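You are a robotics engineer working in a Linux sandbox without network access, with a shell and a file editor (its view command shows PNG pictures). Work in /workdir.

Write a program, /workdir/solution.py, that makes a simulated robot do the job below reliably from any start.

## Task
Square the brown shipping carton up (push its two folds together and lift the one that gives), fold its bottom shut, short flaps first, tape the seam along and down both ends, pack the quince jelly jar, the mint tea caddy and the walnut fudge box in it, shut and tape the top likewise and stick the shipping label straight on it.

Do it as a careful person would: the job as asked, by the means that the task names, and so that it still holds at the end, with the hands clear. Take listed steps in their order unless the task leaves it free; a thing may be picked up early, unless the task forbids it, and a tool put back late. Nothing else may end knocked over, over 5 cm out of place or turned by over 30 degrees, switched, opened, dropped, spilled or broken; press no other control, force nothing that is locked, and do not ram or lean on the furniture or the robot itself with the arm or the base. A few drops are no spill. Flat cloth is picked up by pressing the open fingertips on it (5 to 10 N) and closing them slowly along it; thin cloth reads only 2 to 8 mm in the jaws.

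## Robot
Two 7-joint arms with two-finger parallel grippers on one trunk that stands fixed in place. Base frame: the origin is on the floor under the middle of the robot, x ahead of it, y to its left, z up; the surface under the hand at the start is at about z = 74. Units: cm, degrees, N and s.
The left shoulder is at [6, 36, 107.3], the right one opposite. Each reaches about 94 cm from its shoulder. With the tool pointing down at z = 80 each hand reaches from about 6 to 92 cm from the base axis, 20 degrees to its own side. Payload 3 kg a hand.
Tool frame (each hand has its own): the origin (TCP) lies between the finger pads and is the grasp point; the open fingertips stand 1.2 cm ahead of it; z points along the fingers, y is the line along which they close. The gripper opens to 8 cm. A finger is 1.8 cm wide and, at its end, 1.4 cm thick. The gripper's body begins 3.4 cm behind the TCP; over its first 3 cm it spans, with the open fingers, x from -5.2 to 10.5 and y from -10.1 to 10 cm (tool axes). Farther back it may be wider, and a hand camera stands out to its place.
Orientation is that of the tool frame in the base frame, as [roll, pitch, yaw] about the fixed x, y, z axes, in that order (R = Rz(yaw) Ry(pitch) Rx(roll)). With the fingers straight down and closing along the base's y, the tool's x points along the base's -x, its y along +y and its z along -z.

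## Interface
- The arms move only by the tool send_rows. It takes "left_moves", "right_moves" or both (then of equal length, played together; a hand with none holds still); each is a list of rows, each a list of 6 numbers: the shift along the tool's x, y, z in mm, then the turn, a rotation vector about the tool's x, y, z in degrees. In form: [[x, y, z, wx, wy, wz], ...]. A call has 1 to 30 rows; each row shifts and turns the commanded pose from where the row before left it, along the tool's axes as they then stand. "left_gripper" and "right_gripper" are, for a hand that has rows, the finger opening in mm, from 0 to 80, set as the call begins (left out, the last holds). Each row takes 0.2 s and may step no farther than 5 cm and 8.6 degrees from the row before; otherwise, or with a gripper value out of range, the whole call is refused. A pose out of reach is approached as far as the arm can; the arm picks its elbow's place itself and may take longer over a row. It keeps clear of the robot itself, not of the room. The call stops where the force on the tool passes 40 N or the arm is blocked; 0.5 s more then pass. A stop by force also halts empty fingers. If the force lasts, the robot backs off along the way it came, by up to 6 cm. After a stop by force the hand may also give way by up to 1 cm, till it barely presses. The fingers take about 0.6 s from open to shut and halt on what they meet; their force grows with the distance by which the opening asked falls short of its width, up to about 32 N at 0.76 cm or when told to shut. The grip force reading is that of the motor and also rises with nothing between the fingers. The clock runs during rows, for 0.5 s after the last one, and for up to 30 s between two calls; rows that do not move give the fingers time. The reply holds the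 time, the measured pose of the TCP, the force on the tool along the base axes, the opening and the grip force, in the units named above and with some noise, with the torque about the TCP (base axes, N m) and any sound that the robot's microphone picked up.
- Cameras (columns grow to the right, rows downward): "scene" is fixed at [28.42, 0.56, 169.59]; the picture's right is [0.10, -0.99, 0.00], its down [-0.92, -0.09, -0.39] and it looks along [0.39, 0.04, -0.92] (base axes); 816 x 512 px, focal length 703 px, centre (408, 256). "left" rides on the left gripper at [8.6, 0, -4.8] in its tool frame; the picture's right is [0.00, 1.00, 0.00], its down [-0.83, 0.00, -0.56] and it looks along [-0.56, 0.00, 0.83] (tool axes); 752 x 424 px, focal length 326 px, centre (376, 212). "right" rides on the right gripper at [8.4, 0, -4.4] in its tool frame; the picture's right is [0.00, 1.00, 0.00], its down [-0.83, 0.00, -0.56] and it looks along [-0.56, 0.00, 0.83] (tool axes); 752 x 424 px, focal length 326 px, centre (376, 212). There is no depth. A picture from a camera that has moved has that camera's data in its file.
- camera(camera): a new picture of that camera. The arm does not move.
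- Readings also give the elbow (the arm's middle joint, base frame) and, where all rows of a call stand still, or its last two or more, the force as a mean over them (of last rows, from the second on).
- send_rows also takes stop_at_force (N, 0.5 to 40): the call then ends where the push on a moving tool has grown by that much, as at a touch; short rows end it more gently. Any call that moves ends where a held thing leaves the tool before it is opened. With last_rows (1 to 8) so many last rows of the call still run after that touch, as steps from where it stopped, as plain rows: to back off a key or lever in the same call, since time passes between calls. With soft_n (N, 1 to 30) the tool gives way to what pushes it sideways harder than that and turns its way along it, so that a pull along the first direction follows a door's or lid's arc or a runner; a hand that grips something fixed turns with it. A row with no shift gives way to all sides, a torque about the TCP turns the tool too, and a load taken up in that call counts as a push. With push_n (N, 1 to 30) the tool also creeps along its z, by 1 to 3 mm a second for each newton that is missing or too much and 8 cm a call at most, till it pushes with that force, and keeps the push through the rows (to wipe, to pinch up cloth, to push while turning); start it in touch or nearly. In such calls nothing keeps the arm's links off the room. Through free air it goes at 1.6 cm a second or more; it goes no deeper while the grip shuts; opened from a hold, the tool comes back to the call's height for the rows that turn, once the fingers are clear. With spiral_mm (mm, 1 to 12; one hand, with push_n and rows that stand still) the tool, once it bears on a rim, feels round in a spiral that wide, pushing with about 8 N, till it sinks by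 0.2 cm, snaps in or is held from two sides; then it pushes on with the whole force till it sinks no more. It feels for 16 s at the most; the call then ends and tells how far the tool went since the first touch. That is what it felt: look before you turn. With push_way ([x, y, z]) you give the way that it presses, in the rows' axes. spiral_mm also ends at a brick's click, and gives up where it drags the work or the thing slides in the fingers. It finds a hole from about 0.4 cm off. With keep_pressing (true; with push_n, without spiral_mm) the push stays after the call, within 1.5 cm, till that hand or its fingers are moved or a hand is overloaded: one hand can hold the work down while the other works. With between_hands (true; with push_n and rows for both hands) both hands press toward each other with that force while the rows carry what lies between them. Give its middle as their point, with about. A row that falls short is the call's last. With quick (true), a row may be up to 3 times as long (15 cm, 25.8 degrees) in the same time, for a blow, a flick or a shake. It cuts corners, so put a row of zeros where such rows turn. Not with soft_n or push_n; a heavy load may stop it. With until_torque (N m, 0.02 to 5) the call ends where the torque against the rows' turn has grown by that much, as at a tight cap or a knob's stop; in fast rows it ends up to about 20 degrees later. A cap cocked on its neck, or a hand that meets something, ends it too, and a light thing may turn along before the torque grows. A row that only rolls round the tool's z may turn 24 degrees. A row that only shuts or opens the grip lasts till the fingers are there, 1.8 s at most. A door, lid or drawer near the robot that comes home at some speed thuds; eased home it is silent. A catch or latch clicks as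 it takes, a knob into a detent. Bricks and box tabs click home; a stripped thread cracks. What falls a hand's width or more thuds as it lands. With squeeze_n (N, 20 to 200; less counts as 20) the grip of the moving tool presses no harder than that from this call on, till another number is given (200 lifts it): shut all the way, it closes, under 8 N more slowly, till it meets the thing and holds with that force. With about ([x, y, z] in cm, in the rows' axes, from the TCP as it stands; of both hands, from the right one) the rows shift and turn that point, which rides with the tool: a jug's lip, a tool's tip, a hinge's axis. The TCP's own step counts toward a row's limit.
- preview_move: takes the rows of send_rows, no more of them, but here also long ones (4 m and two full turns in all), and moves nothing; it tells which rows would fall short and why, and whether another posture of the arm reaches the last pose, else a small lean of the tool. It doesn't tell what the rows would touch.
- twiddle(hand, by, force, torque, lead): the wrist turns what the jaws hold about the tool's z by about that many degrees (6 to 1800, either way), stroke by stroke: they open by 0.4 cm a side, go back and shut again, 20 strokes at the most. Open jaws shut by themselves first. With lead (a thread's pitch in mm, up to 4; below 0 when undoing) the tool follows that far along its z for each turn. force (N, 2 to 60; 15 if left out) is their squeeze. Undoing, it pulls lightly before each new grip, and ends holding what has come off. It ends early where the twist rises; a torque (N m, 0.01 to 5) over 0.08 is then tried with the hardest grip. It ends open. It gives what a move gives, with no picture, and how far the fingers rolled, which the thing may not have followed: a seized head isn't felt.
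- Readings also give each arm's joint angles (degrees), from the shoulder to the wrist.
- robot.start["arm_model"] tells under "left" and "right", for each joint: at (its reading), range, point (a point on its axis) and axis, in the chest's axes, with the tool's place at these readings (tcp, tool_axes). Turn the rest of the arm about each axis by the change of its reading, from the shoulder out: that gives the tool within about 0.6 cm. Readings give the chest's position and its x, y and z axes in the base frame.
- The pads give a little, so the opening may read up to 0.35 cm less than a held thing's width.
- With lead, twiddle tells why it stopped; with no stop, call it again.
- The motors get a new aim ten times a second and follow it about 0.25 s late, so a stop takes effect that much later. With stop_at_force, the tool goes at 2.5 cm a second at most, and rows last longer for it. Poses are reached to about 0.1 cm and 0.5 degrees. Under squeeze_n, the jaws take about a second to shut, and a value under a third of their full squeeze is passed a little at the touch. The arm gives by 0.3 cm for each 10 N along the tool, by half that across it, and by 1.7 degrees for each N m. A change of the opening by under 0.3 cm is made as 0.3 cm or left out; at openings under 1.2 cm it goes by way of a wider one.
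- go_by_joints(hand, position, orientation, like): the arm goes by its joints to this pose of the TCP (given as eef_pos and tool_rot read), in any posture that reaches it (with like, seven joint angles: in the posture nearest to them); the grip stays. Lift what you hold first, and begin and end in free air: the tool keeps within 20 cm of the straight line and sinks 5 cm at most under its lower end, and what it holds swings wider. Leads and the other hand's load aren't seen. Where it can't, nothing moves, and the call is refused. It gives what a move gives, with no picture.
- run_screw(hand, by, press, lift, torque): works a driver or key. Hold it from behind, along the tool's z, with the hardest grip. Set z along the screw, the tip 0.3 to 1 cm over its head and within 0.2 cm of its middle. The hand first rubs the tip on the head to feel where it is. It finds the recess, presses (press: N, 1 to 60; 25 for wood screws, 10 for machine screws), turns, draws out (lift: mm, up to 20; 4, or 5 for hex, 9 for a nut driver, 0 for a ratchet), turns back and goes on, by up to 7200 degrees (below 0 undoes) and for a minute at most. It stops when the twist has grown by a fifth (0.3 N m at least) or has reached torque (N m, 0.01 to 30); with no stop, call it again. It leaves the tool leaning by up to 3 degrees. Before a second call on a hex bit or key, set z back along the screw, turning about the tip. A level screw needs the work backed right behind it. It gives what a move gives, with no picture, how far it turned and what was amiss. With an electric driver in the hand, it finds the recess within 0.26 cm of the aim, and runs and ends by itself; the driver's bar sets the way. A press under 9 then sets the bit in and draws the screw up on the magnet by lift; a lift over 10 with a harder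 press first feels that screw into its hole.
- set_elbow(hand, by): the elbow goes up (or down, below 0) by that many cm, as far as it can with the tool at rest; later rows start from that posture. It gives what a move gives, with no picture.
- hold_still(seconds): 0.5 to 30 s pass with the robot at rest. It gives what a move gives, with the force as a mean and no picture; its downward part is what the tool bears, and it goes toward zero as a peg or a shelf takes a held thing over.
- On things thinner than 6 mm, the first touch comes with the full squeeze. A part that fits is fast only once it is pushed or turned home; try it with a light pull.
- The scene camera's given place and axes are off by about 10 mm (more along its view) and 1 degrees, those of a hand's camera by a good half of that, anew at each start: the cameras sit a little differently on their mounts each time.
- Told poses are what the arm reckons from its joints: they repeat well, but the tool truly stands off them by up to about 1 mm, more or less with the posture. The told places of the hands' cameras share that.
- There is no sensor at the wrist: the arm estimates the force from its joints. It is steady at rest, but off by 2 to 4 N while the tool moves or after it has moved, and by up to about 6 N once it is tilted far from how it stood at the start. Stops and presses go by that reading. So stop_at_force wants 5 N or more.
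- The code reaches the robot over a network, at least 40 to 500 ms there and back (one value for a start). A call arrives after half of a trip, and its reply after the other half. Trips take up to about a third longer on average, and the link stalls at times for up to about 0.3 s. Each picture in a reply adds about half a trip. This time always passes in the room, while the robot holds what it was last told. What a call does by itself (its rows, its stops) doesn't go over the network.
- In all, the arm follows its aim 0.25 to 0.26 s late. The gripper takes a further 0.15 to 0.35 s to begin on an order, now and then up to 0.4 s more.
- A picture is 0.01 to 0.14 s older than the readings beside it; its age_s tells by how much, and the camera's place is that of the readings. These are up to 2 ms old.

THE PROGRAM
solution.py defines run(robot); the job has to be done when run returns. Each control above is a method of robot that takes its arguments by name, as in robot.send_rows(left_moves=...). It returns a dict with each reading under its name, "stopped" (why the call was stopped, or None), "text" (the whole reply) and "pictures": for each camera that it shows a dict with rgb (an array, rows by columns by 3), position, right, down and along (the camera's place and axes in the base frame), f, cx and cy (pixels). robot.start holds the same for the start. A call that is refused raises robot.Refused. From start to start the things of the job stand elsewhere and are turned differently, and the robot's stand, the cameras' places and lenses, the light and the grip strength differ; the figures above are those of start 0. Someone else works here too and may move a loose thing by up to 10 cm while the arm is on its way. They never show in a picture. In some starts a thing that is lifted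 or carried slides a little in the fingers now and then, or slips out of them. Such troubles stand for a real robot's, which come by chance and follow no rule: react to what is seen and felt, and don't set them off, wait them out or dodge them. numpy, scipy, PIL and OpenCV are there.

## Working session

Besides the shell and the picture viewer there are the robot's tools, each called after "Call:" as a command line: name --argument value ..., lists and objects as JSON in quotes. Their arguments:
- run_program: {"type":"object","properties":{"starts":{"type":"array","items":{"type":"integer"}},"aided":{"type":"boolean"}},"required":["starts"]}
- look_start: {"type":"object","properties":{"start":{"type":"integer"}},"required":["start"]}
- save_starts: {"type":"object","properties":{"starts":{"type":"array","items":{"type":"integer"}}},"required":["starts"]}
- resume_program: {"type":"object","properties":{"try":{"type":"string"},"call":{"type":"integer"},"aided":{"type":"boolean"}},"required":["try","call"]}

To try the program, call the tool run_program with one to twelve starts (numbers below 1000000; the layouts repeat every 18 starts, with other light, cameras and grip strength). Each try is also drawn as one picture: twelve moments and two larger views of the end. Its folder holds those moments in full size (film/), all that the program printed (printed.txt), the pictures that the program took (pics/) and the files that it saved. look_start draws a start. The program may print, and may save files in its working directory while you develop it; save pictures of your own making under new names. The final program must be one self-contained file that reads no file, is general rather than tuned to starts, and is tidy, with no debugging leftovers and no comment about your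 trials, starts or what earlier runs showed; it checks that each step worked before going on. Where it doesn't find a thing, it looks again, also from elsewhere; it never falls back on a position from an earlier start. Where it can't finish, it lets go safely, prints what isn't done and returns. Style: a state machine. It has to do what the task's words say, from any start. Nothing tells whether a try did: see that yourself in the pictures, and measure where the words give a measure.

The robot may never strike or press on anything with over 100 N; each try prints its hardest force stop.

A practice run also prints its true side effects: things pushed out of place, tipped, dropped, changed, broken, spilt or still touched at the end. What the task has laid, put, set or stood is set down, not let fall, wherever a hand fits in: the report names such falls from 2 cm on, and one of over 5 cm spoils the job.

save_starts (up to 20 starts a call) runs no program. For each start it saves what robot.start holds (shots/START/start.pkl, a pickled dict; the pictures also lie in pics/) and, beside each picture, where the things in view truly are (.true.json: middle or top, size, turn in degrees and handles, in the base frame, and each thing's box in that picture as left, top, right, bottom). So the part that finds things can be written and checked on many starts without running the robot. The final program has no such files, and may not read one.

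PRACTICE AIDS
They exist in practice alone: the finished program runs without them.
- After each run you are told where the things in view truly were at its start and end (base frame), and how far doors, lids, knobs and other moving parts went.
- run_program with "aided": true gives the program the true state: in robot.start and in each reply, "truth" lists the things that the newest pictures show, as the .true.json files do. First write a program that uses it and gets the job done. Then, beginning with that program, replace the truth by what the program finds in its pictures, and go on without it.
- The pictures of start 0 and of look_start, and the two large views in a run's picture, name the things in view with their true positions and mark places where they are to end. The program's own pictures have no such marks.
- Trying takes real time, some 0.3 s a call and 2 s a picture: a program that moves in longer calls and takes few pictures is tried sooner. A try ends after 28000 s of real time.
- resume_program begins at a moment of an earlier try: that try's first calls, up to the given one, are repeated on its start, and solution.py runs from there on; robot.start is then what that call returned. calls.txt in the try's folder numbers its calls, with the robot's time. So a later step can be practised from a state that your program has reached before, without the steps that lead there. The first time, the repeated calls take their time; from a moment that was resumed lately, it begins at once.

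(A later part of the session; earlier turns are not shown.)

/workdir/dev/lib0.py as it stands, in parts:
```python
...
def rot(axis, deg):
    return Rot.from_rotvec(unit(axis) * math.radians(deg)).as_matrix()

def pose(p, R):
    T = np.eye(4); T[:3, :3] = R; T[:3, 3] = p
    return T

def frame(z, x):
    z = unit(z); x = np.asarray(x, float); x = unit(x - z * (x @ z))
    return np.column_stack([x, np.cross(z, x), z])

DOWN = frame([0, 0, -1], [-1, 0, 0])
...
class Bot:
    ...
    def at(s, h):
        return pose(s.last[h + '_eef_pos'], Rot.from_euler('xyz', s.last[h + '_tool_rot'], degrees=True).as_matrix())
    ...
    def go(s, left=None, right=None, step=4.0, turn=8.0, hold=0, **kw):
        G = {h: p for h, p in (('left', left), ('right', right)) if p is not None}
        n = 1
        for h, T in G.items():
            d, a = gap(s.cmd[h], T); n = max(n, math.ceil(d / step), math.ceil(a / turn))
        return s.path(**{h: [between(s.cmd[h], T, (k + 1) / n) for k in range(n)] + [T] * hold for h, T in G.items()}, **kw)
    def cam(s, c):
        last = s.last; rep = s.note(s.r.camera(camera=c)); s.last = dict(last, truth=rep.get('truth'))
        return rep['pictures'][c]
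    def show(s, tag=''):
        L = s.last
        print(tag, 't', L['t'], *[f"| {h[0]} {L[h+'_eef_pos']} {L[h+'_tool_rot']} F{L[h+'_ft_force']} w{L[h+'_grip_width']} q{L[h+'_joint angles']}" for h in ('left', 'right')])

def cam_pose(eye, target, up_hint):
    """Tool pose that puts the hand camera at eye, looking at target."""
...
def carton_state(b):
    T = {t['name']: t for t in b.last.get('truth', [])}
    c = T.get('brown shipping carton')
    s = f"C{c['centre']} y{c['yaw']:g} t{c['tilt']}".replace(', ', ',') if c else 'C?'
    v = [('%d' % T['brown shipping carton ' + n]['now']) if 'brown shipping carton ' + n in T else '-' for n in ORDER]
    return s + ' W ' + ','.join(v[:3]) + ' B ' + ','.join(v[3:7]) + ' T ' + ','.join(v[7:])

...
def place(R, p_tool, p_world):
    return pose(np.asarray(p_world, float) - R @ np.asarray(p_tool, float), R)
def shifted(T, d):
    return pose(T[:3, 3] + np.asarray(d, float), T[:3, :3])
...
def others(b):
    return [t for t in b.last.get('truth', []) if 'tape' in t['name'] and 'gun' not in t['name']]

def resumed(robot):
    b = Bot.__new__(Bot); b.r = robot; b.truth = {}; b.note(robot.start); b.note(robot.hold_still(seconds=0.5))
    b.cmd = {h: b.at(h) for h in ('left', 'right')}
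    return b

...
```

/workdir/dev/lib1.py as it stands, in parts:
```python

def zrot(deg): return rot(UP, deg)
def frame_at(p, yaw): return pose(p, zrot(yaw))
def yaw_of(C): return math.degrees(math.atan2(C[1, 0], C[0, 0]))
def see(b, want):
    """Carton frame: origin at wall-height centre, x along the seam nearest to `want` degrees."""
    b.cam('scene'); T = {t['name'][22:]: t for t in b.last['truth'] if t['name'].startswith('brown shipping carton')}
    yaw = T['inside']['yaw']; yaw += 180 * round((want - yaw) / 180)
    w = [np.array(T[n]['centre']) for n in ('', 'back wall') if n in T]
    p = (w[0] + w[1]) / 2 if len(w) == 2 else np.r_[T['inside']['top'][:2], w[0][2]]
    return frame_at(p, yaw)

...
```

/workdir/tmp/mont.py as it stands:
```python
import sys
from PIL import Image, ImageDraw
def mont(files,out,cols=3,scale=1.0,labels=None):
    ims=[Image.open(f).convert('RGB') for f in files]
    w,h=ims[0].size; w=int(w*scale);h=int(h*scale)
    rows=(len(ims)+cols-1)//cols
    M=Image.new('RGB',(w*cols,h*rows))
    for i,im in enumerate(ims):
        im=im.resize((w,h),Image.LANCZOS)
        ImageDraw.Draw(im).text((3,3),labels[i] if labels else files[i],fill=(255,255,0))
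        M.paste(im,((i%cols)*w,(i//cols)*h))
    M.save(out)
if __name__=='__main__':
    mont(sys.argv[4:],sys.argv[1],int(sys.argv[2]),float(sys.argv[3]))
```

Call:
resume_program --try "runs/034_start0" --call 119 --aided true

```text
start 0: the program ran to its end; ended at 282 s after 62 calls; force stops 0; side effects: pc tools was pushed out of place; picture: runs/039_start0/film.png
truly, at the start (base frame, cm): brown shipping carton middle [64.2, 11.5, 74.2], turned -90.0 degrees; quince jelly jar middle [81.8, 33.3, 78.7], turned 83.0 degrees; brown shipping carton inside top [59.7, 11.5, 81.8], turned -90.0 degrees; mint tea caddy middle [72.4, 34.5, 78.9], turned 83.0 degrees; walnut fudge box middle [62.9, 35.7, 77.2], turned 83.0 degrees; shipping label middle [70.7, -21.8, 82.7], turned -86.0 degrees; label feeder middle [73.3, -21.6, 78.9], turned -86.0 degrees; brown shipping carton back wall middle [64.2, -3.5, 75.1], turned to 178.0 degrees (shut 90.0, open 0.0); brown shipping carton back top flap middle [73.1, -3.5, 75.1], turned to 0.0 degrees (shut 90.0, open 0.0); red tape gun middle [63.2, -34.8, 78.1], turned 4.0 degrees; brown shipping carton back bottom flap middle [55.3, -3.5, 75.1], turned to 0.0 degrees (shut 90.0, open 0.0); mailing board middle [64.3, -29.5, 74.6], turned -86.0 degrees; brown shipping carton left bottom flap middle [55.7, 15.0, 74.8], turned to 0.0 degrees (shut 90.0, open 0.0); gift board middle [72.4, 34.5, 74.6], turned 83.0 degrees; brown shipping carton left wall middle [64.2, 15.0, 74.8], turned to 2.0 degrees (shut 90.0, open 0.0); brown shipping carton front bottom flap middle [55.3, 11.5, 74.2], turned to 0.0 degrees (shut 90.0, open 0.0)
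truly, at the end (base frame, cm): brown shipping carton middle [59.6, 10.9, 86.6], turned 179.0 degrees; quince jelly jar middle [81.8, 33.3, 78.7], turned 83.0 degrees; brown shipping carton inside top [59.5, 3.2, 91.1], turned 179.0 degrees; mint tea caddy middle [72.3, 34.5, 78.9], turned 83.0 degrees; walnut fudge box middle [62.9, 35.7, 77.2], turned 83.0 degrees; shipping label middle [69.8, -30.2, 82.7], turned -90.0 degrees; brown shipping carton front bottom flap middle [59.5, 7.8, 94.0], turned to 53.1 degrees (shut 90.0, open 0.0); red tape gun middle [61.4, -42.6, 78.1], turned 0.0 degrees; brown shipping carton right bottom flap middle [52.1, 3.3, 91.5], turned to 87.2 degrees (shut 90.0, open 0.0); brown shipping carton back bottom flap middle [59.4, -1.5, 94.1], turned to 51.9 degrees (shut 90.0, open 0.0); mailing board middle [62.9, -37.4, 74.6], turned -90.0 degrees; label feeder middle [72.4, -30.2, 78.9], turned -90.0 degrees; brown shipping carton back wall middle [59.4, -4.5, 86.6], turned to 90.2 degrees (shut 90.0, open 0.0); brown shipping carton right wall middle [48.3, 3.3, 86.6], turned to 89.8 degrees (shut 90.0, open 0.0); brown shipping carton left bottom flap middle [66.8, 3.1, 91.5], turned to 87.3 degrees (shut 90.0, open 0.0); brown shipping carton front top flap middle [59.6, 10.8, 77.8], turned to 0.9 degrees (shut 90.0, open 0.0)
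truly, parts that move: brown shipping carton back wall turns from 90 (shut) to 0 (open) degrees: 178 at the start, 90.1 to 178 on the way, 90.2 at the end; brown shipping carton back top flap turns from 90 (shut) to 0 (open) degrees: 0 at the start, -0.1 to 1.2 on the way, 0.6 at the end; brown shipping carton back bottom flap turns from 90 (shut) to 0 (open) degrees: 0 at the start, -5.5 to 88.8 on the way, 51.9 at the end; brown shipping carton left bottom flap turns from 90 (shut) to 0 (open) degrees: 0 at the start, 0 to 142.3 on the way, 87.3 at the end; brown shipping carton left wall turns from 90 (shut) to 0 (open) degrees: 2 at the start, 2 to 89.9 on the way, 89.8 at the end; brown shipping carton front bottom flap turns from 90 (shut) to 0 (open) degrees: 0 at the start, -6 to 90.3 on the way, 53.1 at the end; brown shipping carton right bottom flap turns from 90 (shut) to 0 (open) degrees: 0.1 at the start, 0.1 to 136.5 on the way, 87.2 at the end; brown shipping carton right wall turns from 90 (shut) to 0 (open) degrees: 88.3 at the start, 81.7 to 89.9 on the way, 89.8 at the end
hort 0 C[52.2,4.5,86.6] y-90 t90 W 81,98,81 B 0,0,0,0 T 0,0,0,- |L 59.8,20.4,96.6 F -1.8,0.8,0.3 |R 60.0,-13.5,96.6 F 2.4,-0.8,-1.2
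short 25 C[52.2,4.4,86.6] y-91 t90 W 83,97,83 B 23,22,0,0 T 0,0,0,- |L 59.8,18.1,95.8 F -2.3,5.2,4.4 |R 60.0,-11.2,95.9 F 2.1,-1.6,6.2
short 45 C[52.2,4.4,86.6] y-91 t90 W 83,96,83 B 42,40,-3,-2 T -,0,0,0 |L 59.8,16.9,94.4 F -3.2,1.3,7.5 |R 60.0,-10.0,94.5 F 1.0,2.0,8.6
short 65 C[52.2,4.4,86.6] y-91 t90 W 83,96,83 B 58,56,-6,-5 T -,0,0,0 |L 59.8,16.2,93.1 F -0.8,-1.3,12.4 |R 60.1,-9.3,93.2 F -1.0,4.2,13.7
short 85 C[52.2,3.9,86.6] y-91 t90 W 87,92,87 B 80,79,-2,-1 T -,0,0,0 |L 59.8,15.4,91.9 F 1.7,7.1,7.8 |R 60.0,-8.5,91.9 F -1.9,-2.6,8.0
short 110 C[52.0,3.9,86.6] y-91 t90 W 87,92,87 B 107,104,-1,-1 T -,0,1,0 |L 59.7,15.5,90.3 F 1.3,-3.0,3.6 |R 59.9,-8.6,90.4 F 2.0,5.5,7.0
short 135 C[52.1,3.9,86.6] y-91 t90 W 87,92,87 B 132,129,-1,-1 T -,0,0,0 |L 59.7,16.2,89.1 F -1.3,-3.1,5.0 |R 59.9,-9.3,89.1 F 0.0,6.1,3.6
short 143 C[52.0,3.8,86.6] y-91 t90 W 87,92,87 B 142,136,-1,-1 T -,0,0,0 |L 59.6,16.6,88.7 F -1.5,-3.7,3.6 |R 59.9,-9.6,88.8 F -0.7,8.0,0.7
shorts C[52.0,3.8,86.6] y-91 t90 W 87,-,87 B 86,82,-1,-1 T -,-,-,- |L 51.9,33.2,108.0 F -0.1,1.1,0.2 |R 52.0,-33.1,107.9 F 1.0,2.4,-0.6
pinch 0.33 [-0.2, 1.0, 0.8]
turned C[59.6,10.8,86.6] y-180 t90 W 88,92,88 B 86,82,0,-1 T -,0,0,0 |L 59.8,10.8,97.6 F -1.2,-0.5,0.8 |R 52.0,-33.0,108.0 F 0.7,4.2,0.9
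[59.35  3.1  86.6 ] 0.0
long 0 C[59.6,10.8,86.6] y180 t90 W 88,92,88 B 86,82,0,0 T -,0,0,0 |L 59.2,12.6,98.2 F -1.1,1.8,-0.7 |R 59.4,-6.2,98.3 F 0.5,-0.9,2.2
long 25 C[59.5,10.8,86.6] y180 t90 W 89,90,89 B 86,83,21,20 T -,0,0,0 |L 59.3,10.4,97.5 F -1.0,7.3,1.2 |R 59.5,-4.1,97.7 F 0.5,-7.1,2.2
long 45 C[59.5,10.9,86.6] y180 t90 W 89,90,89 B 86,86,42,39 T -,0,0,0 |L 59.3,8.9,96.3 F -1.1,3.8,7.6 |R 59.5,-2.6,96.4 F 1.5,-1.1,8.5
long 65 C[59.5,10.7,86.6] y180 t90 W 89,90,89 B 87,87,61,60 T -,0,0,1 |L 59.3,7.3,95.3 F -3.0,9.4,3.5 |R 59.5,-1.0,95.4 F -0.8,-9.7,5.8
long 80 C[59.5,10.8,86.6] y180 t90 W 89,90,89 B 88,88,75,72 T -,0,0,0 |L 59.3,7.0,94.4 F 1.1,-3.0,8.4 |R 59.4,-0.7,94.6 F 2.2,2.4,11.1
long 95 C[59.5,10.8,86.6] y180 t90 W 89,90,89 B 90,90,90,86 T -,0,0,0 |L 59.2,7.2,93.4 F 0.0,-3.7,9.6 |R 59.4,-0.9,93.6 F 1.8,6.6,11.9
held C[59.5,10.9,86.6] y180 t90 W 89,90,89 B 90,90,90,88 T -,0,0,0 |L 59.2,7.2,93.4 F -0.3,-3.3,9.7 |R 59.4,-0.9,93.5 F 1.0,6.0,10.3
longs C[59.6,10.9,86.6] y179 t90 W 89,90,- B 87,87,53,51 T -,-,0,- |L 51.9,33.2,108.0 F -0.7,-0.1,0.8 |R 51.9,-33.2,108.1 F 0.6,3.6,0.2
```

```bash
cd /workdir; tail -1 runs/039_start0/calls.txt; cat >> dev/lib1.py <<'E'

ROLLER = np.array([-19.4, -2.9, 0])
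def take_gun(b):
    b.cam('scene'); g = b.truth['red tape gun']; a = math.radians(g['yaw'])
    u = np.array([math.cos(a), math.sin(a), 0]); v = np.array([-u[1], u[0], 0])
    p = np.array(g['centre']) - 5.2 * u - 1.75 * v; p[2] = 78.2
    R = frame([0, 0, -1], -u)
    b.go(right=pose(p + [0, 0, 14], R), rg=50); b.go(right=pose(p, R), step=1.5)
    b.go(right=pose(p, R), hold=4, rg=0)
    b.go(right=pose(p + [0, 0, 3], R), step=.5); b.go(right=pose(p + [0, 0, 28], R), step=2)
    b.go(right=pose([62, -25, 110], frame([0, 1, 0], [-1, 0, 0])), turn=5)
    b.go(right=pose([68, -20, 116], frame([0, 1, 0], [0, 0, 1])), turn=5)
def gun_pose(C, x, z, lean):
    """Roller axis at (x, 0, z) of the carton; lean > 0 tips the handle toward -x."""
    return C @ place(rot([0, 1, 0], -lean) @ frame([0, 1, 0], [0, 0, 1]), ROLLER, [x, 0, z])
def hold_pose(C, x, z, lean=35):
    return C @ place(rot([0, 1, 0], -lean) @ DOWN, [0.9, 0, 1.2], [x, 0, z])
def tb(b, tag):
    L = b.last; f = lambda v: ','.join('%.1f' % x for x in v)
    snd = [l for l in L['text'].split('\n') if 'sound' in l or 'hear' in l]
    rl = (b.at('right') @ np.r_[ROLLER, 1])[:3]
    print(tag, carton_state(b).split(' T ')[0], 'FL', f(L['left_ft_force']), '|roller', f(rl), 'F', f(L['right_ft_force']), *snd, *others(b))
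E
cat > dev/t1.py <<'E'
def run(robot):
    b = resumed(robot); C = see(b, 0)
    take_gun(b)
    b.go(left=hold_pose(C, -8, 14), lg=40); b.go(left=hold_pose(C, -8, 6.2), step=.8)
    b.go(left=hold_pose(C, -8, 5.3 - .5), step=.3); b.cam('scene'); tb(b, 'hold'); b.show()
    b.go(right=gun_pose(C, 14.5, 9, -4)); b.show(); b.go(right=gun_pose(C, 14.5, -1, -4), step=1.5); b.cam('scene'); tb(b, 'ready')
    for x in (12.4, 12.0, 11.6):
        b.go(right=gun_pose(C, x, -1, -4), step=.3, hold=3); b.cam('scene'); tb(b, 'press %g' % x)
    for z in (1, 3, 5):
        b.go(right=gun_pose(C, x, z, -4), step=.4); b.cam('scene'); tb(b, 'up %g' % z)
    for a in (30, 60, 90):
        t = math.radians(a)
        b.go(right=gun_pose(C, 11.3 + .4 * math.cos(t), 5.2 + .7 * math.sin(t), -4), step=.3); b.cam('scene'); tb(b, 'corner %g' % a)
    for x in (8, 4, 0):
        b.go(right=gun_pose(C, x, 5.9, 0), step=.5); b.cam('scene'); tb(b, 'top %g' % x)
    b.cam('left'); b.cam('right')
E
cat dev/lib0.py dev/lib1.py dev/t1.py > solution.py
```

```text
181 281.9 s camera
```

Call:
resume_program --try "runs/039_start0" --call 181 --aided true

```text
start 0: the program ran to its end; ended at 335 s after 43 calls; force stops 0; side effects: pc tools was pushed out of place; pc gun is still touched; pc carton back bottom is still touched; pc carton front bottom is still touched; picture: runs/040_start0/film.png
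truly, at the start (base frame, cm): brown shipping carton middle [64.2, 11.5, 74.2], turned -90.0 degrees; quince jelly jar middle [81.8, 33.3, 78.7], turned 83.0 degrees; brown shipping carton inside top [59.7, 11.5, 81.8], turned -90.0 degrees; mint tea caddy middle [72.4, 34.5, 78.9], turned 83.0 degrees; walnut fudge box middle [62.9, 35.7, 77.2], turned 83.0 degrees; shipping label middle [70.7, -21.8, 82.7], turned -86.0 degrees; label feeder middle [73.3, -21.6, 78.9], turned -86.0 degrees; brown shipping carton back wall middle [64.2, -3.5, 75.1], turned to 178.0 degrees (shut 90.0, open 0.0); brown shipping carton back top flap middle [73.1, -3.5, 75.1], turned to 0.0 degrees (shut 90.0, open 0.0); red tape gun middle [63.2, -34.8, 78.1], turned 4.0 degrees; brown shipping carton back bottom flap middle [55.3, -3.5, 75.1], turned to 0.0 degrees (shut 90.0, open 0.0); mailing board middle [64.3, -29.5, 74.6], turned -86.0 degrees; brown shipping carton left bottom flap middle [55.7, 15.0, 74.8], turned to 0.0 degrees (shut 90.0, open 0.0); gift board middle [72.4, 34.5, 74.6], turned 83.0 degrees; brown shipping carton left wall middle [64.2, 15.0, 74.8], turned to 2.0 degrees (shut 90.0, open 0.0); brown shipping carton front bottom flap middle [55.3, 11.5, 74.2], turned to 0.0 degrees (shut 90.0, open 0.0)
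truly, at the end (base frame, cm): brown shipping carton middle [59.5, 10.8, 86.6], turned 179.0 degrees; quince jelly jar middle [81.8, 33.3, 78.7], turned 83.0 degrees; brown shipping carton inside top [59.4, 3.2, 91.1], turned 179.0 degrees; mint tea caddy middle [72.3, 34.5, 78.9], turned 83.0 degrees; walnut fudge box middle [62.9, 35.7, 77.2], turned 83.0 degrees; shipping label middle [69.8, -30.2, 82.7], turned -90.0 degrees; brown shipping carton right bottom flap middle [52.0, 3.2, 91.3], turned to 90.0 degrees (shut 90.0, open 0.0); brown shipping carton right wall middle [48.2, 3.3, 86.6], turned to 89.8 degrees (shut 90.0, open 0.0); red tape gun middle [66.3, 3.3, 108.0], turned 0.0 degrees; brown shipping carton back bottom flap middle [59.3, -0.7, 91.7], turned to 90.3 degrees (shut 90.0, open 0.0); brown shipping carton front bottom flap middle [59.4, 7.0, 91.7], turned to 90.3 degrees (shut 90.0, open 0.0); brown shipping carton back wall middle [59.2, -4.5, 86.6], turned to 90.2 degrees (shut 90.0, open 0.0); brown shipping carton left bottom flap middle [66.7, 3.1, 91.3], turned to 90.0 degrees (shut 90.0, open 0.0); brown shipping carton right top flap middle [48.2, 3.3, 78.2], turned to 0.2 degrees (shut 90.0, open 0.0); gift board middle [72.4, 34.5, 74.6], turned 83.0 degrees; label feeder middle [72.4, -30.2, 78.9], turned -90.0 degrees
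truly, parts that move: brown shipping carton back wall turns from 90 (shut) to 0 (open) degrees: 178 at the start, 90.1 to 178 on the way, 90.2 at the end; brown shipping carton back top flap turns from 90 (shut) to 0 (open) degrees: 0 at the start, -0.1 to 1.2 on the way, 0.6 at the end; brown shipping carton back bottom flap turns from 90 (shut) to 0 (open) degrees: 0 at the start, -5.5 to 90.3 on the way, 90.3 at the end; brown shipping carton left bottom flap turns from 90 (shut) to 0 (open) degrees: 0 at the start, 0 to 142.3 on the way, 90 at the end; brown shipping carton left wall turns from 90 (shut) to 0 (open) degrees: 2 at the start, 2 to 89.9 on the way, 89.9 at the end; brown shipping carton front bottom flap turns from 90 (shut) to 0 (open) degrees: 0 at the start, -6 to 90.3 on the way, 90.3 at the end; brown shipping carton right bottom flap turns from 90 (shut) to 0 (open) degrees: 0.1 at the start, 0.1 to 136.5 on the way, 90 at the end; brown shipping carton right wall turns from 90 (shut) to 0 (open) degrees: 88.3 at the start, 81.7 to 89.9 on the way, 89.8 at the end
hold C[59.6,10.8,86.6] y179 t90 W 89,90,- B 89,89,89,89 FL -0.2,1.0,7.4 |roller 65.2,-19.9,96.6 F 4.2,1.6,-2.0
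 t 309.0 | l [51.51, 3.28, 93.36] [-179.4, 34.7, 179.4] F[-0.2, 1.0, 7.4] w3.93 q[61.6, 9.9, -28.1, 135.6, -67.0, 14.9, 96.8] | r [68.05, -19.96, 116.01] [13.0, -89.8, -103.0] F[4.2, 1.6, -2.0] w2.21 q[-26.4, 20.6, 25.0, 103.9, 81.5, 87.9, 57.6]
 t 311.1 | l [51.52, 3.33, 93.31] [-179.5, 34.7, 179.3] F[-0.7, 1.5, 6.1] w3.93 q[61.5, 9.9, -28.1, 135.6, -67.1, 14.8, 96.9] | r [78.23, 2.93, 114.74] [-92.2, -86.2, 0.9] F[1.9, 0.5, -2.3] w2.21 q[-1.0, 46.0, 28.3, 69.0, 79.1, 63.5, 71.4]
ready C[59.6,10.9,86.6] y179 t90 W 89,90,- B 89,89,90,89 FL -0.8,2.4,5.8 |roller 74.1,3.0,85.6 F 2.1,1.5,-1.1
press 12.4 C[59.6,10.8,86.6] y179 t90 W 89,90,89 B 89,89,89,89 FL -0.8,2.4,6.1 |roller 72.4,2.9,85.5 F 5.9,0.8,0.2
press 12 C[59.5,10.8,86.6] y179 t90 W 89,90,89 B 89,89,90,89 FL -1.3,2.4,6.0 |roller 72.2,2.9,85.5 F 7.4,1.7,-1.2
press 11.6 C[59.5,10.8,86.6] y179 t90 W 89,90,89 B 89,89,90,89 FL -1.6,2.4,6.1 |roller 71.9,2.9,85.5 F 6.9,2.5,-0.6
up 1 C[59.5,10.8,86.6] y179 t90 W 89,90,- B 89,89,90,89 FL -1.4,2.1,5.7 |roller 71.8,2.9,87.5 F 5.2,0.1,-2.7 heard: rip
up 3 C[59.5,10.8,86.7] y179 t90 W 89,90,- B 89,89,90,89 FL -2.0,2.3,5.9 |roller 71.8,2.9,89.5 F 6.1,0.9,-4.1 heard: rip
up 5 C[59.5,10.8,86.6] y179 t90 W 89,90,- B 89,89,90,89 FL -1.7,2.1,5.9 |roller 71.8,2.9,91.6 F 6.1,1.7,-2.3 heard: rip
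corner 30 C[59.5,10.8,86.6] y179 t90 W 89,90,- B 89,89,90,89 FL -1.6,2.0,5.6 |roller 71.5,3.0,92.2 F 4.9,3.1,-2.9
corner 60 C[59.5,10.8,86.6] y179 t90 W 89,90,- B 89,89,90,89 FL -0.9,1.8,5.4 |roller 71.2,3.0,92.5 F 5.0,3.8,-0.1 heard: rip
corner 90 C[59.5,10.8,86.6] y179 t90 W 89,90,- B 89,89,90,89 FL -1.3,2.0,5.8 |roller 71.2,3.0,92.5 F 7.1,3.4,-0.6
top 8 C[59.5,10.8,86.6] y179 t90 W 89,90,- B 89,89,90,89 FL -1.8,1.9,5.9 |roller 68.4,3.0,92.7 F 9.8,2.9,5.3
top 4 C[59.5,10.8,86.6] y179 t90 W 89,90,- B 89,89,90,89 FL -3.1,2.4,6.3 |roller 64.5,3.0,92.6 F 9.9,0.4,0.6
top 0 C[59.5,10.8,86.6] y179 t90 W 89,90,- B 90,90,90,90 FL -1.6,1.1,4.9 |roller 60.2,3.4,93.0 F 4.7,-0.2,13.3 heard: rip
```

```bash
cd /workdir; ls runs/040_start0/pics | tail -8; tail -3 runs/040_start0/calls.txt; python3 tmp/mont.py tmp/m.png 2 0.8 $(ls runs/040_start0/pics/*scene.png | tail -1) $(ls runs/040_start0/pics/*right.png) $(ls runs/040_start0/film/* | tail -2); ls runs/040_start0/film
```

```text
265_scene.json
265_scene.png
267_scene.json
267_scene.png
268_left.json
268_left.png
269_right.json
269_right.png
222 334.3 s camera
223 334.4 s camera
224 334.5 s camera
00_175s.png
01_200s.png
02_237s.png
03_274s.png
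04_283s.png
05_309s.png
06_316s.png
07_321s.png
08_324s.png
09_326s.png
10_332s.png
11_335s.png
```

View /workdir/tmp/m.png

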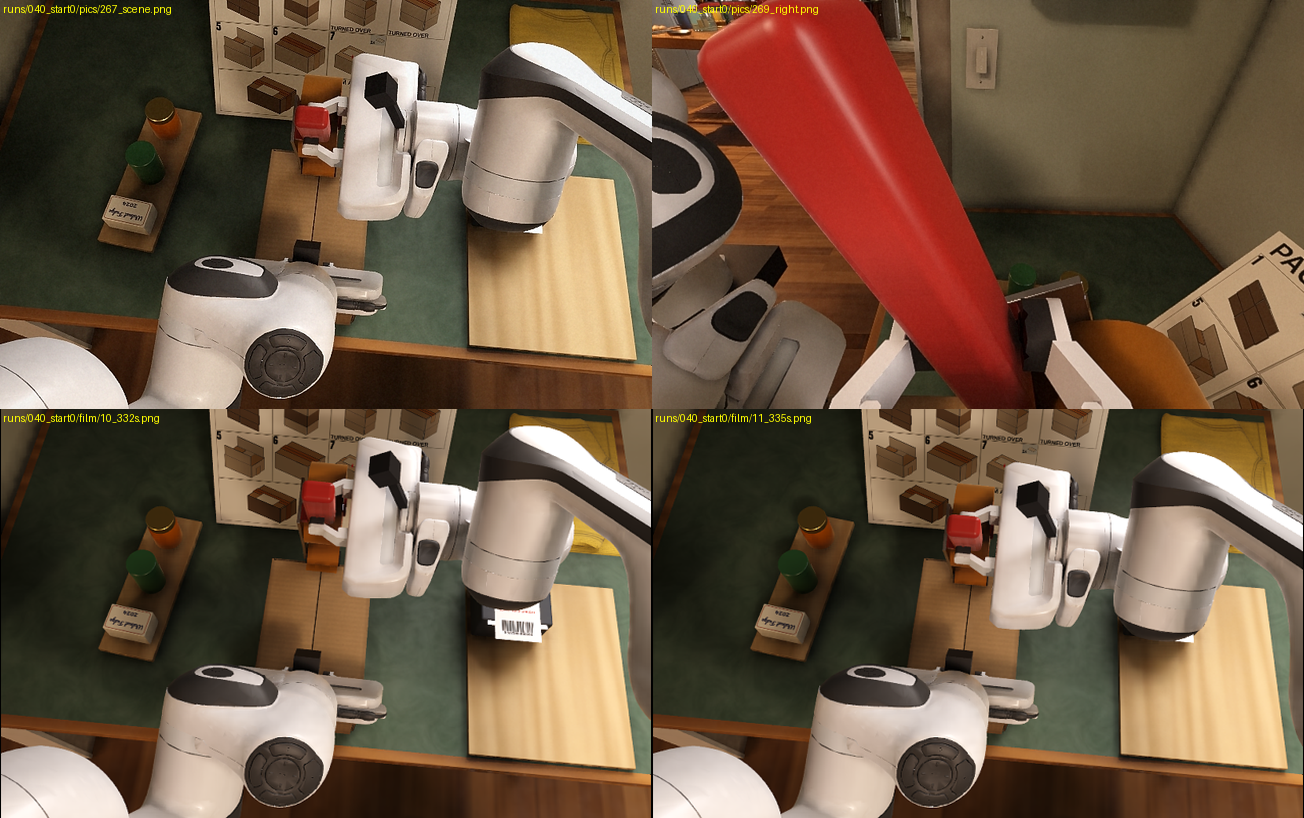

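```bash
cd /workdir; sed -n 190,204p runs/040_start0/calls.txt | tr '\n' ';'; python3 - <<'E'
import re
s=open('dev/lib1.py').read()
s=s.replace("""'F', f(L['right_ft_force']), *snd, *others(b))""","""'F', f(L['right_ft_force']), 'Ty %.2f' % L['right_wrist_torque'][1], 'w', L['right_grip_width'], *snd, *others(b))""")
s=s.replace("carton_state(b).split(' T ')[0], 'FL'","re.sub(r' t9.*B', '', carton_state(b).split(' T ')[0]), 'FL'").replace("\ndef zrot","import re\ndef zrot",1)
open('dev/lib1.py','w').write(s)
E
cat > dev/t2.py <<'E'
def run(robot):
    b = resumed(robot); C = see(b, 0); tb(b, 'ready')
    for x in (13.0, 12.7, 12.4):
        b.go(right=gun_pose(C, x, -1, -2), step=.3, hold=3); tb(b, 'press %g' % x)
    for z in (2, 5):
        b.go(right=gun_pose(C, x, z, -2), step=.4, hold=3); tb(b, 'up %g' % z)
    for x, z in ((12.2, 6), (11.5, 6.8), (10.3, 7.0), (10.0, 6.5), (10, 6.1)):
        b.go(right=gun_pose(C, x, z, -2), step=.3, hold=3); tb(b, 'corner %g %g' % (x, z))
    for x in (7, 3, -1):
        b.go(right=gun_pose(C, x, z, -6), step=.5, hold=3); b.cam('scene'); tb(b, 'top %g' % x)
    b.go(left=shifted(b.cmd['left'], [-2, 0, 4]), step=.6); b.cam('scene'); tb(b, 'left off')
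    b.go(left=shifted(b.cmd['left'], [0, 22, 8]))
    b.go(left=cam_pose([66, 24, 104], [66, 3, 90], [0, 1, -1])); b.cam('left'); b.cam('right'); b.cam('scene')
E
cat dev/lib0.py dev/lib1.py dev/t2.py > solution.py
```

```text
190 298.5 s send_rows;191 302.7 s send_rows;192 304.9 s send_rows;193 307.4 s send_rows;194 309.0 s send_rows;195 309.0 s camera;196 311.1 s send_rows;197 313.1 s send_rows;198 313.1 s camera;199 315.9 s send_rows;200 316.0 s camera;201 317.6 s send_rows;202 317.6 s camera;203 319.2 s send_rows;204 319.3 s camera;
```

Call:
resume_program --try "runs/040_start0" --call 198 --aided true

```text
start 0: the program ran to its end; ended at 352 s after 25 calls; force stops 0; side effects: pc tools was pushed out of place; pc gun is still touched; picture: runs/041_start0/film.png
truly, at the start (base frame, cm): brown shipping carton middle [64.2, 11.5, 74.2], turned -90.0 degrees; quince jelly jar middle [81.8, 33.3, 78.7], turned 83.0 degrees; brown shipping carton inside top [59.7, 11.5, 81.8], turned -90.0 degrees; mint tea caddy middle [72.4, 34.5, 78.9], turned 83.0 degrees; walnut fudge box middle [62.9, 35.7, 77.2], turned 83.0 degrees; shipping label middle [70.7, -21.8, 82.7], turned -86.0 degrees; label feeder middle [73.3, -21.6, 78.9], turned -86.0 degrees; brown shipping carton back wall middle [64.2, -3.5, 75.1], turned to 178.0 degrees (shut 90.0, open 0.0); brown shipping carton back top flap middle [73.1, -3.5, 75.1], turned to 0.0 degrees (shut 90.0, open 0.0); red tape gun middle [63.2, -34.8, 78.1], turned 4.0 degrees; brown shipping carton back bottom flap middle [55.3, -3.5, 75.1], turned to 0.0 degrees (shut 90.0, open 0.0); mailing board middle [64.3, -29.5, 74.6], turned -86.0 degrees; brown shipping carton left bottom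 flap middle [55.7, 15.0, 74.8], turned to 0.0 degrees (shut 90.0, open 0.0); gift board middle [72.4, 34.5, 74.6], turned 83.0 degrees; brown shipping carton left wall middle [64.2, 15.0, 74.8], turned to 2.0 degrees (shut 90.0, open 0.0); brown shipping carton front bottom flap middle [55.3, 11.5, 74.2], turned to 0.0 degrees (shut 90.0, open 0.0)
truly, at the end (base frame, cm): brown shipping carton middle [59.6, 10.9, 86.6], turned 179.0 degrees; quince jelly jar middle [81.8, 33.3, 78.7], turned 83.0 degrees; brown shipping carton inside top [59.5, 3.2, 91.1], turned 179.0 degrees; mint tea caddy middle [72.3, 34.5, 78.9], turned 83.0 degrees; walnut fudge box middle [62.9, 35.7, 77.2], turned 83.0 degrees; shipping label middle [69.8, -30.2, 82.7], turned -90.0 degrees; red tape gun middle [64.5, 3.1, 106.5], turned 179.0 degrees; brown shipping carton front bottom flap middle [59.5, 7.1, 91.7], turned to 90.3 degrees (shut 90.0, open 0.0); brown shipping carton left bottom flap middle [66.8, 3.1, 91.3], turned to 90.0 degrees (shut 90.0, open 0.0); brown shipping carton left wall middle [70.6, 3.1, 86.6], turned to 89.9 degrees (shut 90.0, open 0.0); brown shipping carton front top flap middle [59.5, 10.8, 77.8], turned to 1.1 degrees (shut 90.0, open 0.0); brown shipping carton back bottom flap middle [59.4, -0.7, 91.7], turned to 90.3 degrees (shut 90.0, open 0.0); brown shipping carton right bottom flap middle [52.1, 3.3, 91.3], turned to 90.0 degrees (shut 90.0, open 0.0); brown shipping carton left top flap middle [70.6, 3.1, 78.2], turned to 0.0 degrees (shut 90.0, open 0.0); brown shipping carton right wall middle [48.3, 3.3, 86.6], turned to 89.9 degrees (shut 90.0, open 0.0); brown shipping carton back wall middle [59.4, -4.5, 86.6], turned to 90.1 degrees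 (shut 90.0, open 0.0)
truly, parts that move: brown shipping carton back wall turns from 90 (shut) to 0 (open) degrees: 178 at the start, 90.1 to 178 on the way, 90.1 at the end; brown shipping carton back top flap turns from 90 (shut) to 0 (open) degrees: 0 at the start, 0 to 0.8 on the way, 0.3 at the end; brown shipping carton back bottom flap turns from 90 (shut) to 0 (open) degrees: 0 at the start, 0 to 90.3 on the way, 90.3 at the end; brown shipping carton left bottom flap turns from 90 (shut) to 0 (open) degrees: 0 at the start, 0 to 90 on the way, 90 at the end; brown shipping carton left wall turns from 90 (shut) to 0 (open) degrees: 2 at the start, 2 to 89.9 on the way, 89.9 at the end; brown shipping carton front bottom flap turns from 90 (shut) to 0 (open) degrees: 0 at the start, 0 to 90.3 on the way, 90.3 at the end; brown shipping carton right bottom flap turns from 90 (shut) to 0 (open) degrees: 87.2 at the start, 87.2 to 90 on the way, 90 at the end; brown shipping carton right wall turns from 90 (shut) to 0 (open) degrees: 89.8 at the start, 89.8 to 89.9 on the way, 89.9 at the end
ready C[59.6,10.9,86.6] y179 89,89,90,89 FL -0.7,2.5,5.9 |roller 74.1,3.0,85.6 F 2.0,1.4,-1.4 Ty 0.10 w 2.21
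press 13 C[59.6,10.8,86.6] y179 89,89,90,89 FL -0.6,2.5,5.9 |roller 72.4,2.9,85.6 F 2.6,1.4,-1.3 Ty 0.05 w 2.21
press 12.7 C[59.6,10.8,86.6] y179 89,89,90,89 FL -0.7,2.3,6.0 |roller 72.4,3.0,85.6 F 5.6,0.8,-1.5 Ty -0.58 w 2.21
press 12.4 C[59.6,10.8,86.6] y179 89,89,90,89 FL -0.9,2.2,6.0 |roller 72.3,3.0,85.5 F 7.0,1.0,-1.7 Ty -0.57 w 2.21
up 2 C[59.5,10.8,86.6] y179 89,89,90,89 FL -1.2,2.2,6.1 |roller 72.3,3.0,88.5 F 4.0,1.8,-5.4 Ty -0.61 w 2.21 heard: rip
up 5 C[59.5,10.8,86.6] y179 89,89,90,89 FL -1.3,2.4,6.0 |roller 72.3,3.0,91.6 F 4.1,1.2,-2.8 Ty -0.55 w 2.21
corner 12.2 6 C[59.5,10.8,86.6] y179 89,89,90,89 FL -0.9,2.2,5.8 |roller 71.5,3.0,92.6 F 2.5,1.7,-3.0 Ty -0.03 w 2.21
corner 11.5 6.8 C[59.6,10.8,86.6] y179 89,89,90,89 FL -1.0,2.2,5.6 |roller 70.9,3.0,93.3 F 3.6,1.2,-3.2 Ty 0.08 w 2.21
corner 10.3 7 C[59.6,10.8,86.6] y179 89,89,90,89 FL -1.0,2.4,5.8 |roller 69.7,3.0,93.6 F 2.9,-0.5,-2.6 Ty 0.12 w 2.21
corner 10 6.5 C[59.6,10.8,86.6] y179 89,89,90,89 FL -0.9,2.2,5.7 |roller 69.4,3.0,93.1 F 2.8,0.7,-2.4 Ty 0.10 w 2.21
corner 10 6.1 C[59.6,10.9,86.6] y179 90,90,90,90 FL 0.3,0.9,5.1 |roller 69.3,3.1,93.0 F 3.3,0.8,6.6 Ty 0.30 w 2.21 heard: snap, rip
top 7 C[59.6,10.9,86.6] y179 90,90,90,90 FL -0.4,2.5,5.5 |roller 66.3,3.0,92.9 F 4.5,-0.6,5.7 Ty 0.29 w 2.21 heard: rip
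top 3 C[59.6,10.9,86.6] y179 90,90,90,90 FL -0.3,2.1,5.5 |roller 62.4,3.1,92.9 F 2.6,-0.3,5.4 Ty 0.36 w 2.21 heard: rip
top -1 C[59.6,10.9,86.6] y179 90,90,90,90 FL -0.4,2.1,5.5 |roller 58.3,3.1,92.9 F 4.7,0.7,2.1 Ty 0.35 w 2.21 heard: rip
left off C[59.6,10.9,86.6] y179 90,90,90,90 FL 0.5,2.5,-1.0 |roller 58.3,3.1,92.9 F 4.1,-1.1,2.6 Ty 0.34 w 2.21
```

```bash
cd /workdir; R=$(ls -d runs/* | tail -1); python3 tmp/mont.py tmp/m.png 2 0.8 $(ls $R/pics/*left.png) $(ls $R/pics/*scene.png | tail -1)
```

```text
(no output)
```

View /workdir/tmp/m.png

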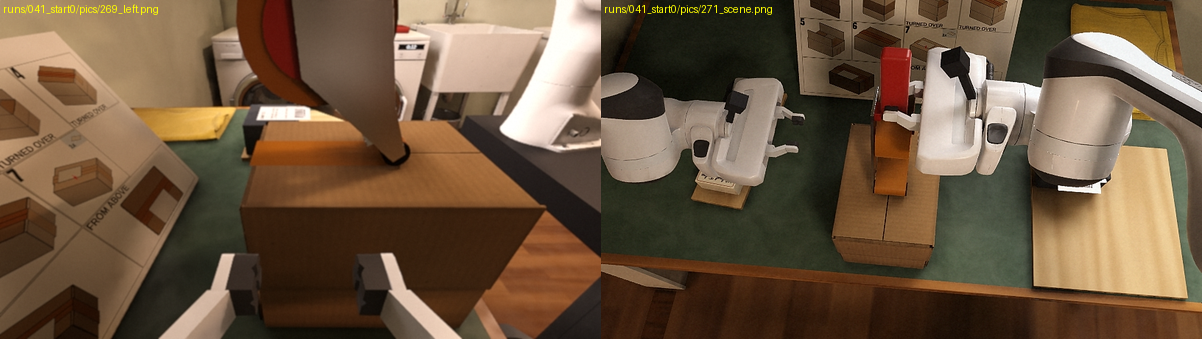

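```bash
cd /workdir; tail -2 runs/041_start0/calls.txt; python3 -c "
from PIL import Image
im=Image.open('runs/041_start0/film.png'); print(im.size)
w,h=im.size
im.crop((0,int(h*0.55),w,h)).resize((1000,int(1000*h*0.45/w))).save('tmp/m.png')
im=Image.open('runs/041_start0/pics/269_left.png').crop((260,120,560,280)).resize((900,480),Image.BICUBIC).save('tmp/m2.png')"
```

```text
222 352.2 s camera
223 352.3 s camera
(1280, 1000)
```

View /workdir/tmp/m.png

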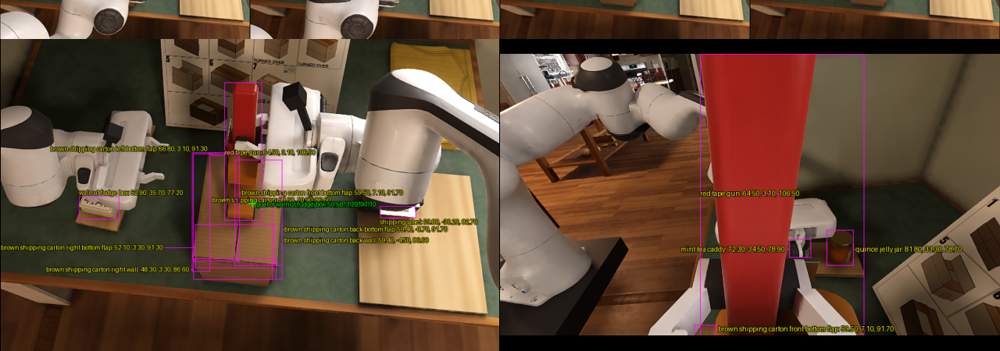

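```bash
cd /workdir; sed -i 's/^ROLLER = np.array(\[-19.4, -2.9, 0\])/ROLLER = np.array([-19.4, -3.35, 0])/' dev/lib1.py; cat >> dev/lib1.py <<'E'
def side_hold(C, x, y, z, lean=40):
    return C @ place(rot([1, 0, 0], -lean) @ frame([0, 0, -1], [0, 1, 0]), [0.9, 0, 1.2], [x, y, z])
E
cat > dev/t3.py <<'E'
def run(robot):
    b = resumed(robot); C = see(b, 0); tb(b, 'ready')
    b.go(left=cam_pose([80, 24, 97], [70, 3, 88], [0, 1, -1])); b.cam('left'); b.show()
    b.go(left=cam_pose([66, 24, 104], [66, 3, 90], [0, 1, -1]))
    b.go(right=gun_pose(C, -4, 6.15, 0), step=.5); tb(b, 'top')
    b.go(left=side_hold(C, 7, 5.5, 10), lg=0); b.go(left=side_hold(C, 7, 5.5, 4.7), step=.5); tb(b, 'hold'); b.show()
    for x, z, l in ((-8, 6.2, 10), (-11.35, 6.25, 25), (-11.35, 6.25, 40)):
        b.go(right=gun_pose(C, x, z, l), step=.5, turn=3, hold=3); b.cam('scene'); tb(b, 'top %g' % x)
    for a, l in ((30, 48), (60, 56), (90, 62)):
        t = math.radians(a)
        b.go(right=gun_pose(C, -11.35 - .9 * math.sin(t), 5.28 + .9 * math.cos(t), l), step=.3, turn=2, hold=3); tb(b, 'corner %g' % a)
    for z in (2, -1):
        b.go(right=gun_pose(C, -12.25, z, 62), step=.4, hold=3); b.cam('scene'); tb(b, 'down %g' % z)
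    b.show()
E
cat dev/lib0.py dev/lib1.py dev/t3.py > solution.py
```

```text
(no output)
```

Call:
resume_program --try "runs/041_start0" --call 223 --aided true

```text
start 0: the program ran to its end; ended at 391 s after 21 calls; force stops 0; side effects: pc tools was pushed out of place; pc gun is still touched; picture: runs/042_start0/film.png
truly, at the start (base frame, cm): brown shipping carton middle [64.2, 11.5, 74.2], turned -90.0 degrees; quince jelly jar middle [81.8, 33.3, 78.7], turned 83.0 degrees; brown shipping carton inside top [59.7, 11.5, 81.8], turned -90.0 degrees; mint tea caddy middle [72.4, 34.5, 78.9], turned 83.0 degrees; walnut fudge box middle [62.9, 35.7, 77.2], turned 83.0 degrees; shipping label middle [70.7, -21.8, 82.7], turned -86.0 degrees; label feeder middle [73.3, -21.6, 78.9], turned -86.0 degrees; brown shipping carton back wall middle [64.2, -3.5, 75.1], turned to 178.0 degrees (shut 90.0, open 0.0); brown shipping carton back top flap middle [73.1, -3.5, 75.1], turned to 0.0 degrees (shut 90.0, open 0.0); red tape gun middle [63.2, -34.8, 78.1], turned 4.0 degrees; brown shipping carton back bottom flap middle [55.3, -3.5, 75.1], turned to 0.0 degrees (shut 90.0, open 0.0); mailing board middle [64.3, -29.5, 74.6], turned -86.0 degrees; brown shipping carton left bottom flap middle [55.7, 15.0, 74.8], turned to 0.0 degrees (shut 90.0, open 0.0); gift board middle [72.4, 34.5, 74.6], turned 83.0 degrees; brown shipping carton left wall middle [64.2, 15.0, 74.8], turned to 2.0 degrees (shut 90.0, open 0.0); brown shipping carton front bottom flap middle [55.3, 11.5, 74.2], turned to 0.0 degrees (shut 90.0, open 0.0)
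truly, at the end (base frame, cm): brown shipping carton middle [59.9, 10.9, 86.6], turned 179.0 degrees; quince jelly jar middle [81.9, 33.1, 78.7], turned 83.0 degrees; brown shipping carton inside top [59.8, 3.2, 91.1], turned 179.0 degrees; walnut fudge box middle [63.0, 35.7, 77.2], turned 83.0 degrees; shipping label middle [69.8, -30.2, 82.7], turned -90.0 degrees; red tape gun middle [37.1, 3.5, 96.8], turned -1.0 degrees; brown shipping carton front bottom flap middle [59.9, 7.1, 91.7], turned to 90.3 degrees (shut 90.0, open 0.0); brown shipping carton left bottom flap middle [67.2, 3.1, 91.3], turned to 90.0 degrees (shut 90.0, open 0.0); brown shipping carton left wall middle [71.0, 3.0, 86.6], turned to 89.9 degrees (shut 90.0, open 0.0); brown shipping carton back bottom flap middle [59.7, -0.7, 91.7], turned to 90.3 degrees (shut 90.0, open 0.0); brown shipping carton right bottom flap middle [52.4, 3.3, 91.3], turned to 90.0 degrees (shut 90.0, open 0.0); brown shipping carton front top flap middle [59.9, 10.8, 77.8], turned to 1.0 degrees (shut 90.0, open 0.0); brown shipping carton right wall middle [48.6, 3.3, 86.6], turned to 89.9 degrees (shut 90.0, open 0.0); brown shipping carton back wall middle [59.7, -4.5, 86.6], turned to 90.1 degrees (shut 90.0, open 0.0); brown shipping carton left top flap middle [71.0, 3.0, 78.2], turned to 0.0 degrees (shut 90.0, open 0.0); brown shipping carton right top flap middle [48.6, 3.3, 78.2], turned to 0.2 degrees (shut 90.0, open 0.0)
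truly, parts that move: brown shipping carton back wall turns from 90 (shut) to 0 (open) degrees: 178 at the start, 90.1 to 178 on the way, 90.1 at the end; brown shipping carton back top flap turns from 90 (shut) to 0 (open) degrees: 0 at the start, 0 to 0 on the way, 0 at the end; brown shipping carton back bottom flap turns from 90 (shut) to 0 (open) degrees: 0 at the start, 0 to 90.3 on the way, 90.3 at the end; brown shipping carton left bottom flap turns from 90 (shut) to 0 (open) degrees: 0 at the start, 0 to 90 on the way, 90 at the end; brown shipping carton left wall turns from 90 (shut) to 0 (open) degrees: 2 at the start, 2 to 89.9 on the way, 89.9 at the end; brown shipping carton front bottom flap turns from 90 (shut) to 0 (open) degrees: 0 at the start, 0 to 90.3 on the way, 90.3 at the end; brown shipping carton right bottom flap turns from 90 (shut) to 0 (open) degrees: 89.7 at the start, 89.7 to 90 on the way, 90 at the end; brown shipping carton right wall turns from 90 (shut) to 0 (open) degrees: 89.9 at the start, 89.9 to 89.9 on the way, 89.9 at the end
ready C[59.6,10.9,86.6] y179 90,90,90,90 FL -1.7,2.1,-3.6 |roller 57.8,3.2,93.0 F 1.4,1.4,7.2 Ty 0.44 w 2.21
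STOP stopped in row 4 (left hand): the arm was blocked (hand on something outsid
 t 355.2 | l [75.61, 18.68, 90.09] [57.5, -69.4, 15.9] F[-2.0, 2.2, -4.9] w3.99 q[147.2, -93.0, -114.5, 55.8, 24.3, 88.2, 85.0] | r [63.37, 3.05, 111.84] [-88.4, -82.9, -2.3] F[3.3, 2.2, 0.2] w2.21 q[-11.5, 23.2, 36.4, 108.2, 94.6, 63.7, 56.0]
top C[59.5,10.9,86.6] y179 90,90,90,90 FL -1.9,2.2,-4.2 |roller 55.4,3.3,93.0 F 5.2,1.1,4.0 Ty 0.26 w 2.21 heard: rip
SHORT ['left hand out of reach, approached as far as the arm can: row 13 (row 13: joint 7 at its end (1 is at the shou']
SHORT ['left hand out of reach, approached as far as the arm can: row 1 (row 1: joint 7 at its end (1 is at the should']
hold C[59.5,10.9,86.6] y179 90,90,90,90 FL -1.6,3.0,-3.1 |roller 55.2,3.3,93.0 F 3.0,1.2,3.3 Ty 0.34 w 2.21
 t 363.5 | l [66.13, 13.73, 96.76] [113.9, -7.9, 24.6] F[-1.6, 3.0, -3.1] w0.0 q[134.5, -36.6, -113.9, 121.2, 90.1, 19.7, 119.2] | r [58.83, 3.18, 112.35] [-80.9, -89.2, -10.1] F[3.0, 1.2, 3.3] w2.21 q[-13.1, 15.4, 38.1, 117.1, 99.8, 65.2, 47.2]
top -8 C[59.5,10.9,86.6] y179 90,90,90,90 FL -1.5,2.4,-3.2 |roller 51.4,3.3,93.0 F 1.8,1.3,6.3 Ty 0.11 w 2.21 heard: rip, rip
top -11.35 C[59.6,10.9,86.6] y179 90,90,90,90 FL -1.2,2.3,-3.0 |roller 48.0,3.2,92.8 F 2.4,4.6,-1.7 Ty 0.34 w 2.21 heard: rip
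top -11.35 C[59.8,10.9,86.6] y179 90,90,90,90 FL -1.3,2.5,-2.8 |roller 48.1,3.3,92.9 F 3.1,2.4,-0.8 Ty 0.38 w 2.21
corner 30 C[59.8,10.9,86.6] y179 90,90,90,90 FL -1.5,2.7,-2.9 |roller 47.7,3.3,92.6 F 3.5,2.3,-2.1 Ty 0.40 w 2.21
corner 60 C[59.8,10.9,86.6] y179 90,90,90,90 FL -1.6,2.6,-2.4 |roller 47.4,3.3,92.4 F 2.8,1.5,-1.4 Ty 0.34 w 2.21
corner 90 C[59.8,10.9,86.6] y179 90,90,90,90 FL -2.0,2.3,-2.1 |roller 47.2,3.3,91.9 F 1.3,1.4,-1.6 Ty 0.30 w 2.21
down 2 C[59.9,10.9,86.6] y179 90,90,90,90 FL -2.3,2.2,-1.8 |roller 47.2,3.3,88.7 F 1.8,0.9,-1.5 Ty 0.38 w 2.21
down -1 C[59.9,10.9,86.6] y179 90,90,90,90 FL -2.3,2.3,-3.1 |roller 47.2,3.2,85.6 F 1.9,2.3,-1.0 Ty 0.29 w 2.21
 t 391.3 | l [66.14, 13.73, 96.75] [113.9, -7.9, 24.6] F[-2.3, 2.3, -3.1] w0.0 q[134.4, -36.7, -113.8, 121.2, 90.1, 19.6, 119.2] | r [31.68, 3.58, 97.74] [90.1, -28.1, 178.8] F[1.9, 2.3, -1.0] w2.21 q[-9.9, -0.8, 49.8, 159.2, 129.1, 76.6, -45.1]
```

```bash
cd /workdir; R=$(ls -d runs/* | tail -1); tail -1 $R/calls.txt; python3 tmp/mont.py tmp/m.png 2 0.7 $(ls $R/pics/*left.png) $(ls $R/pics/*scene.png | tail -1)
```

```text
244 391.4 s camera
```

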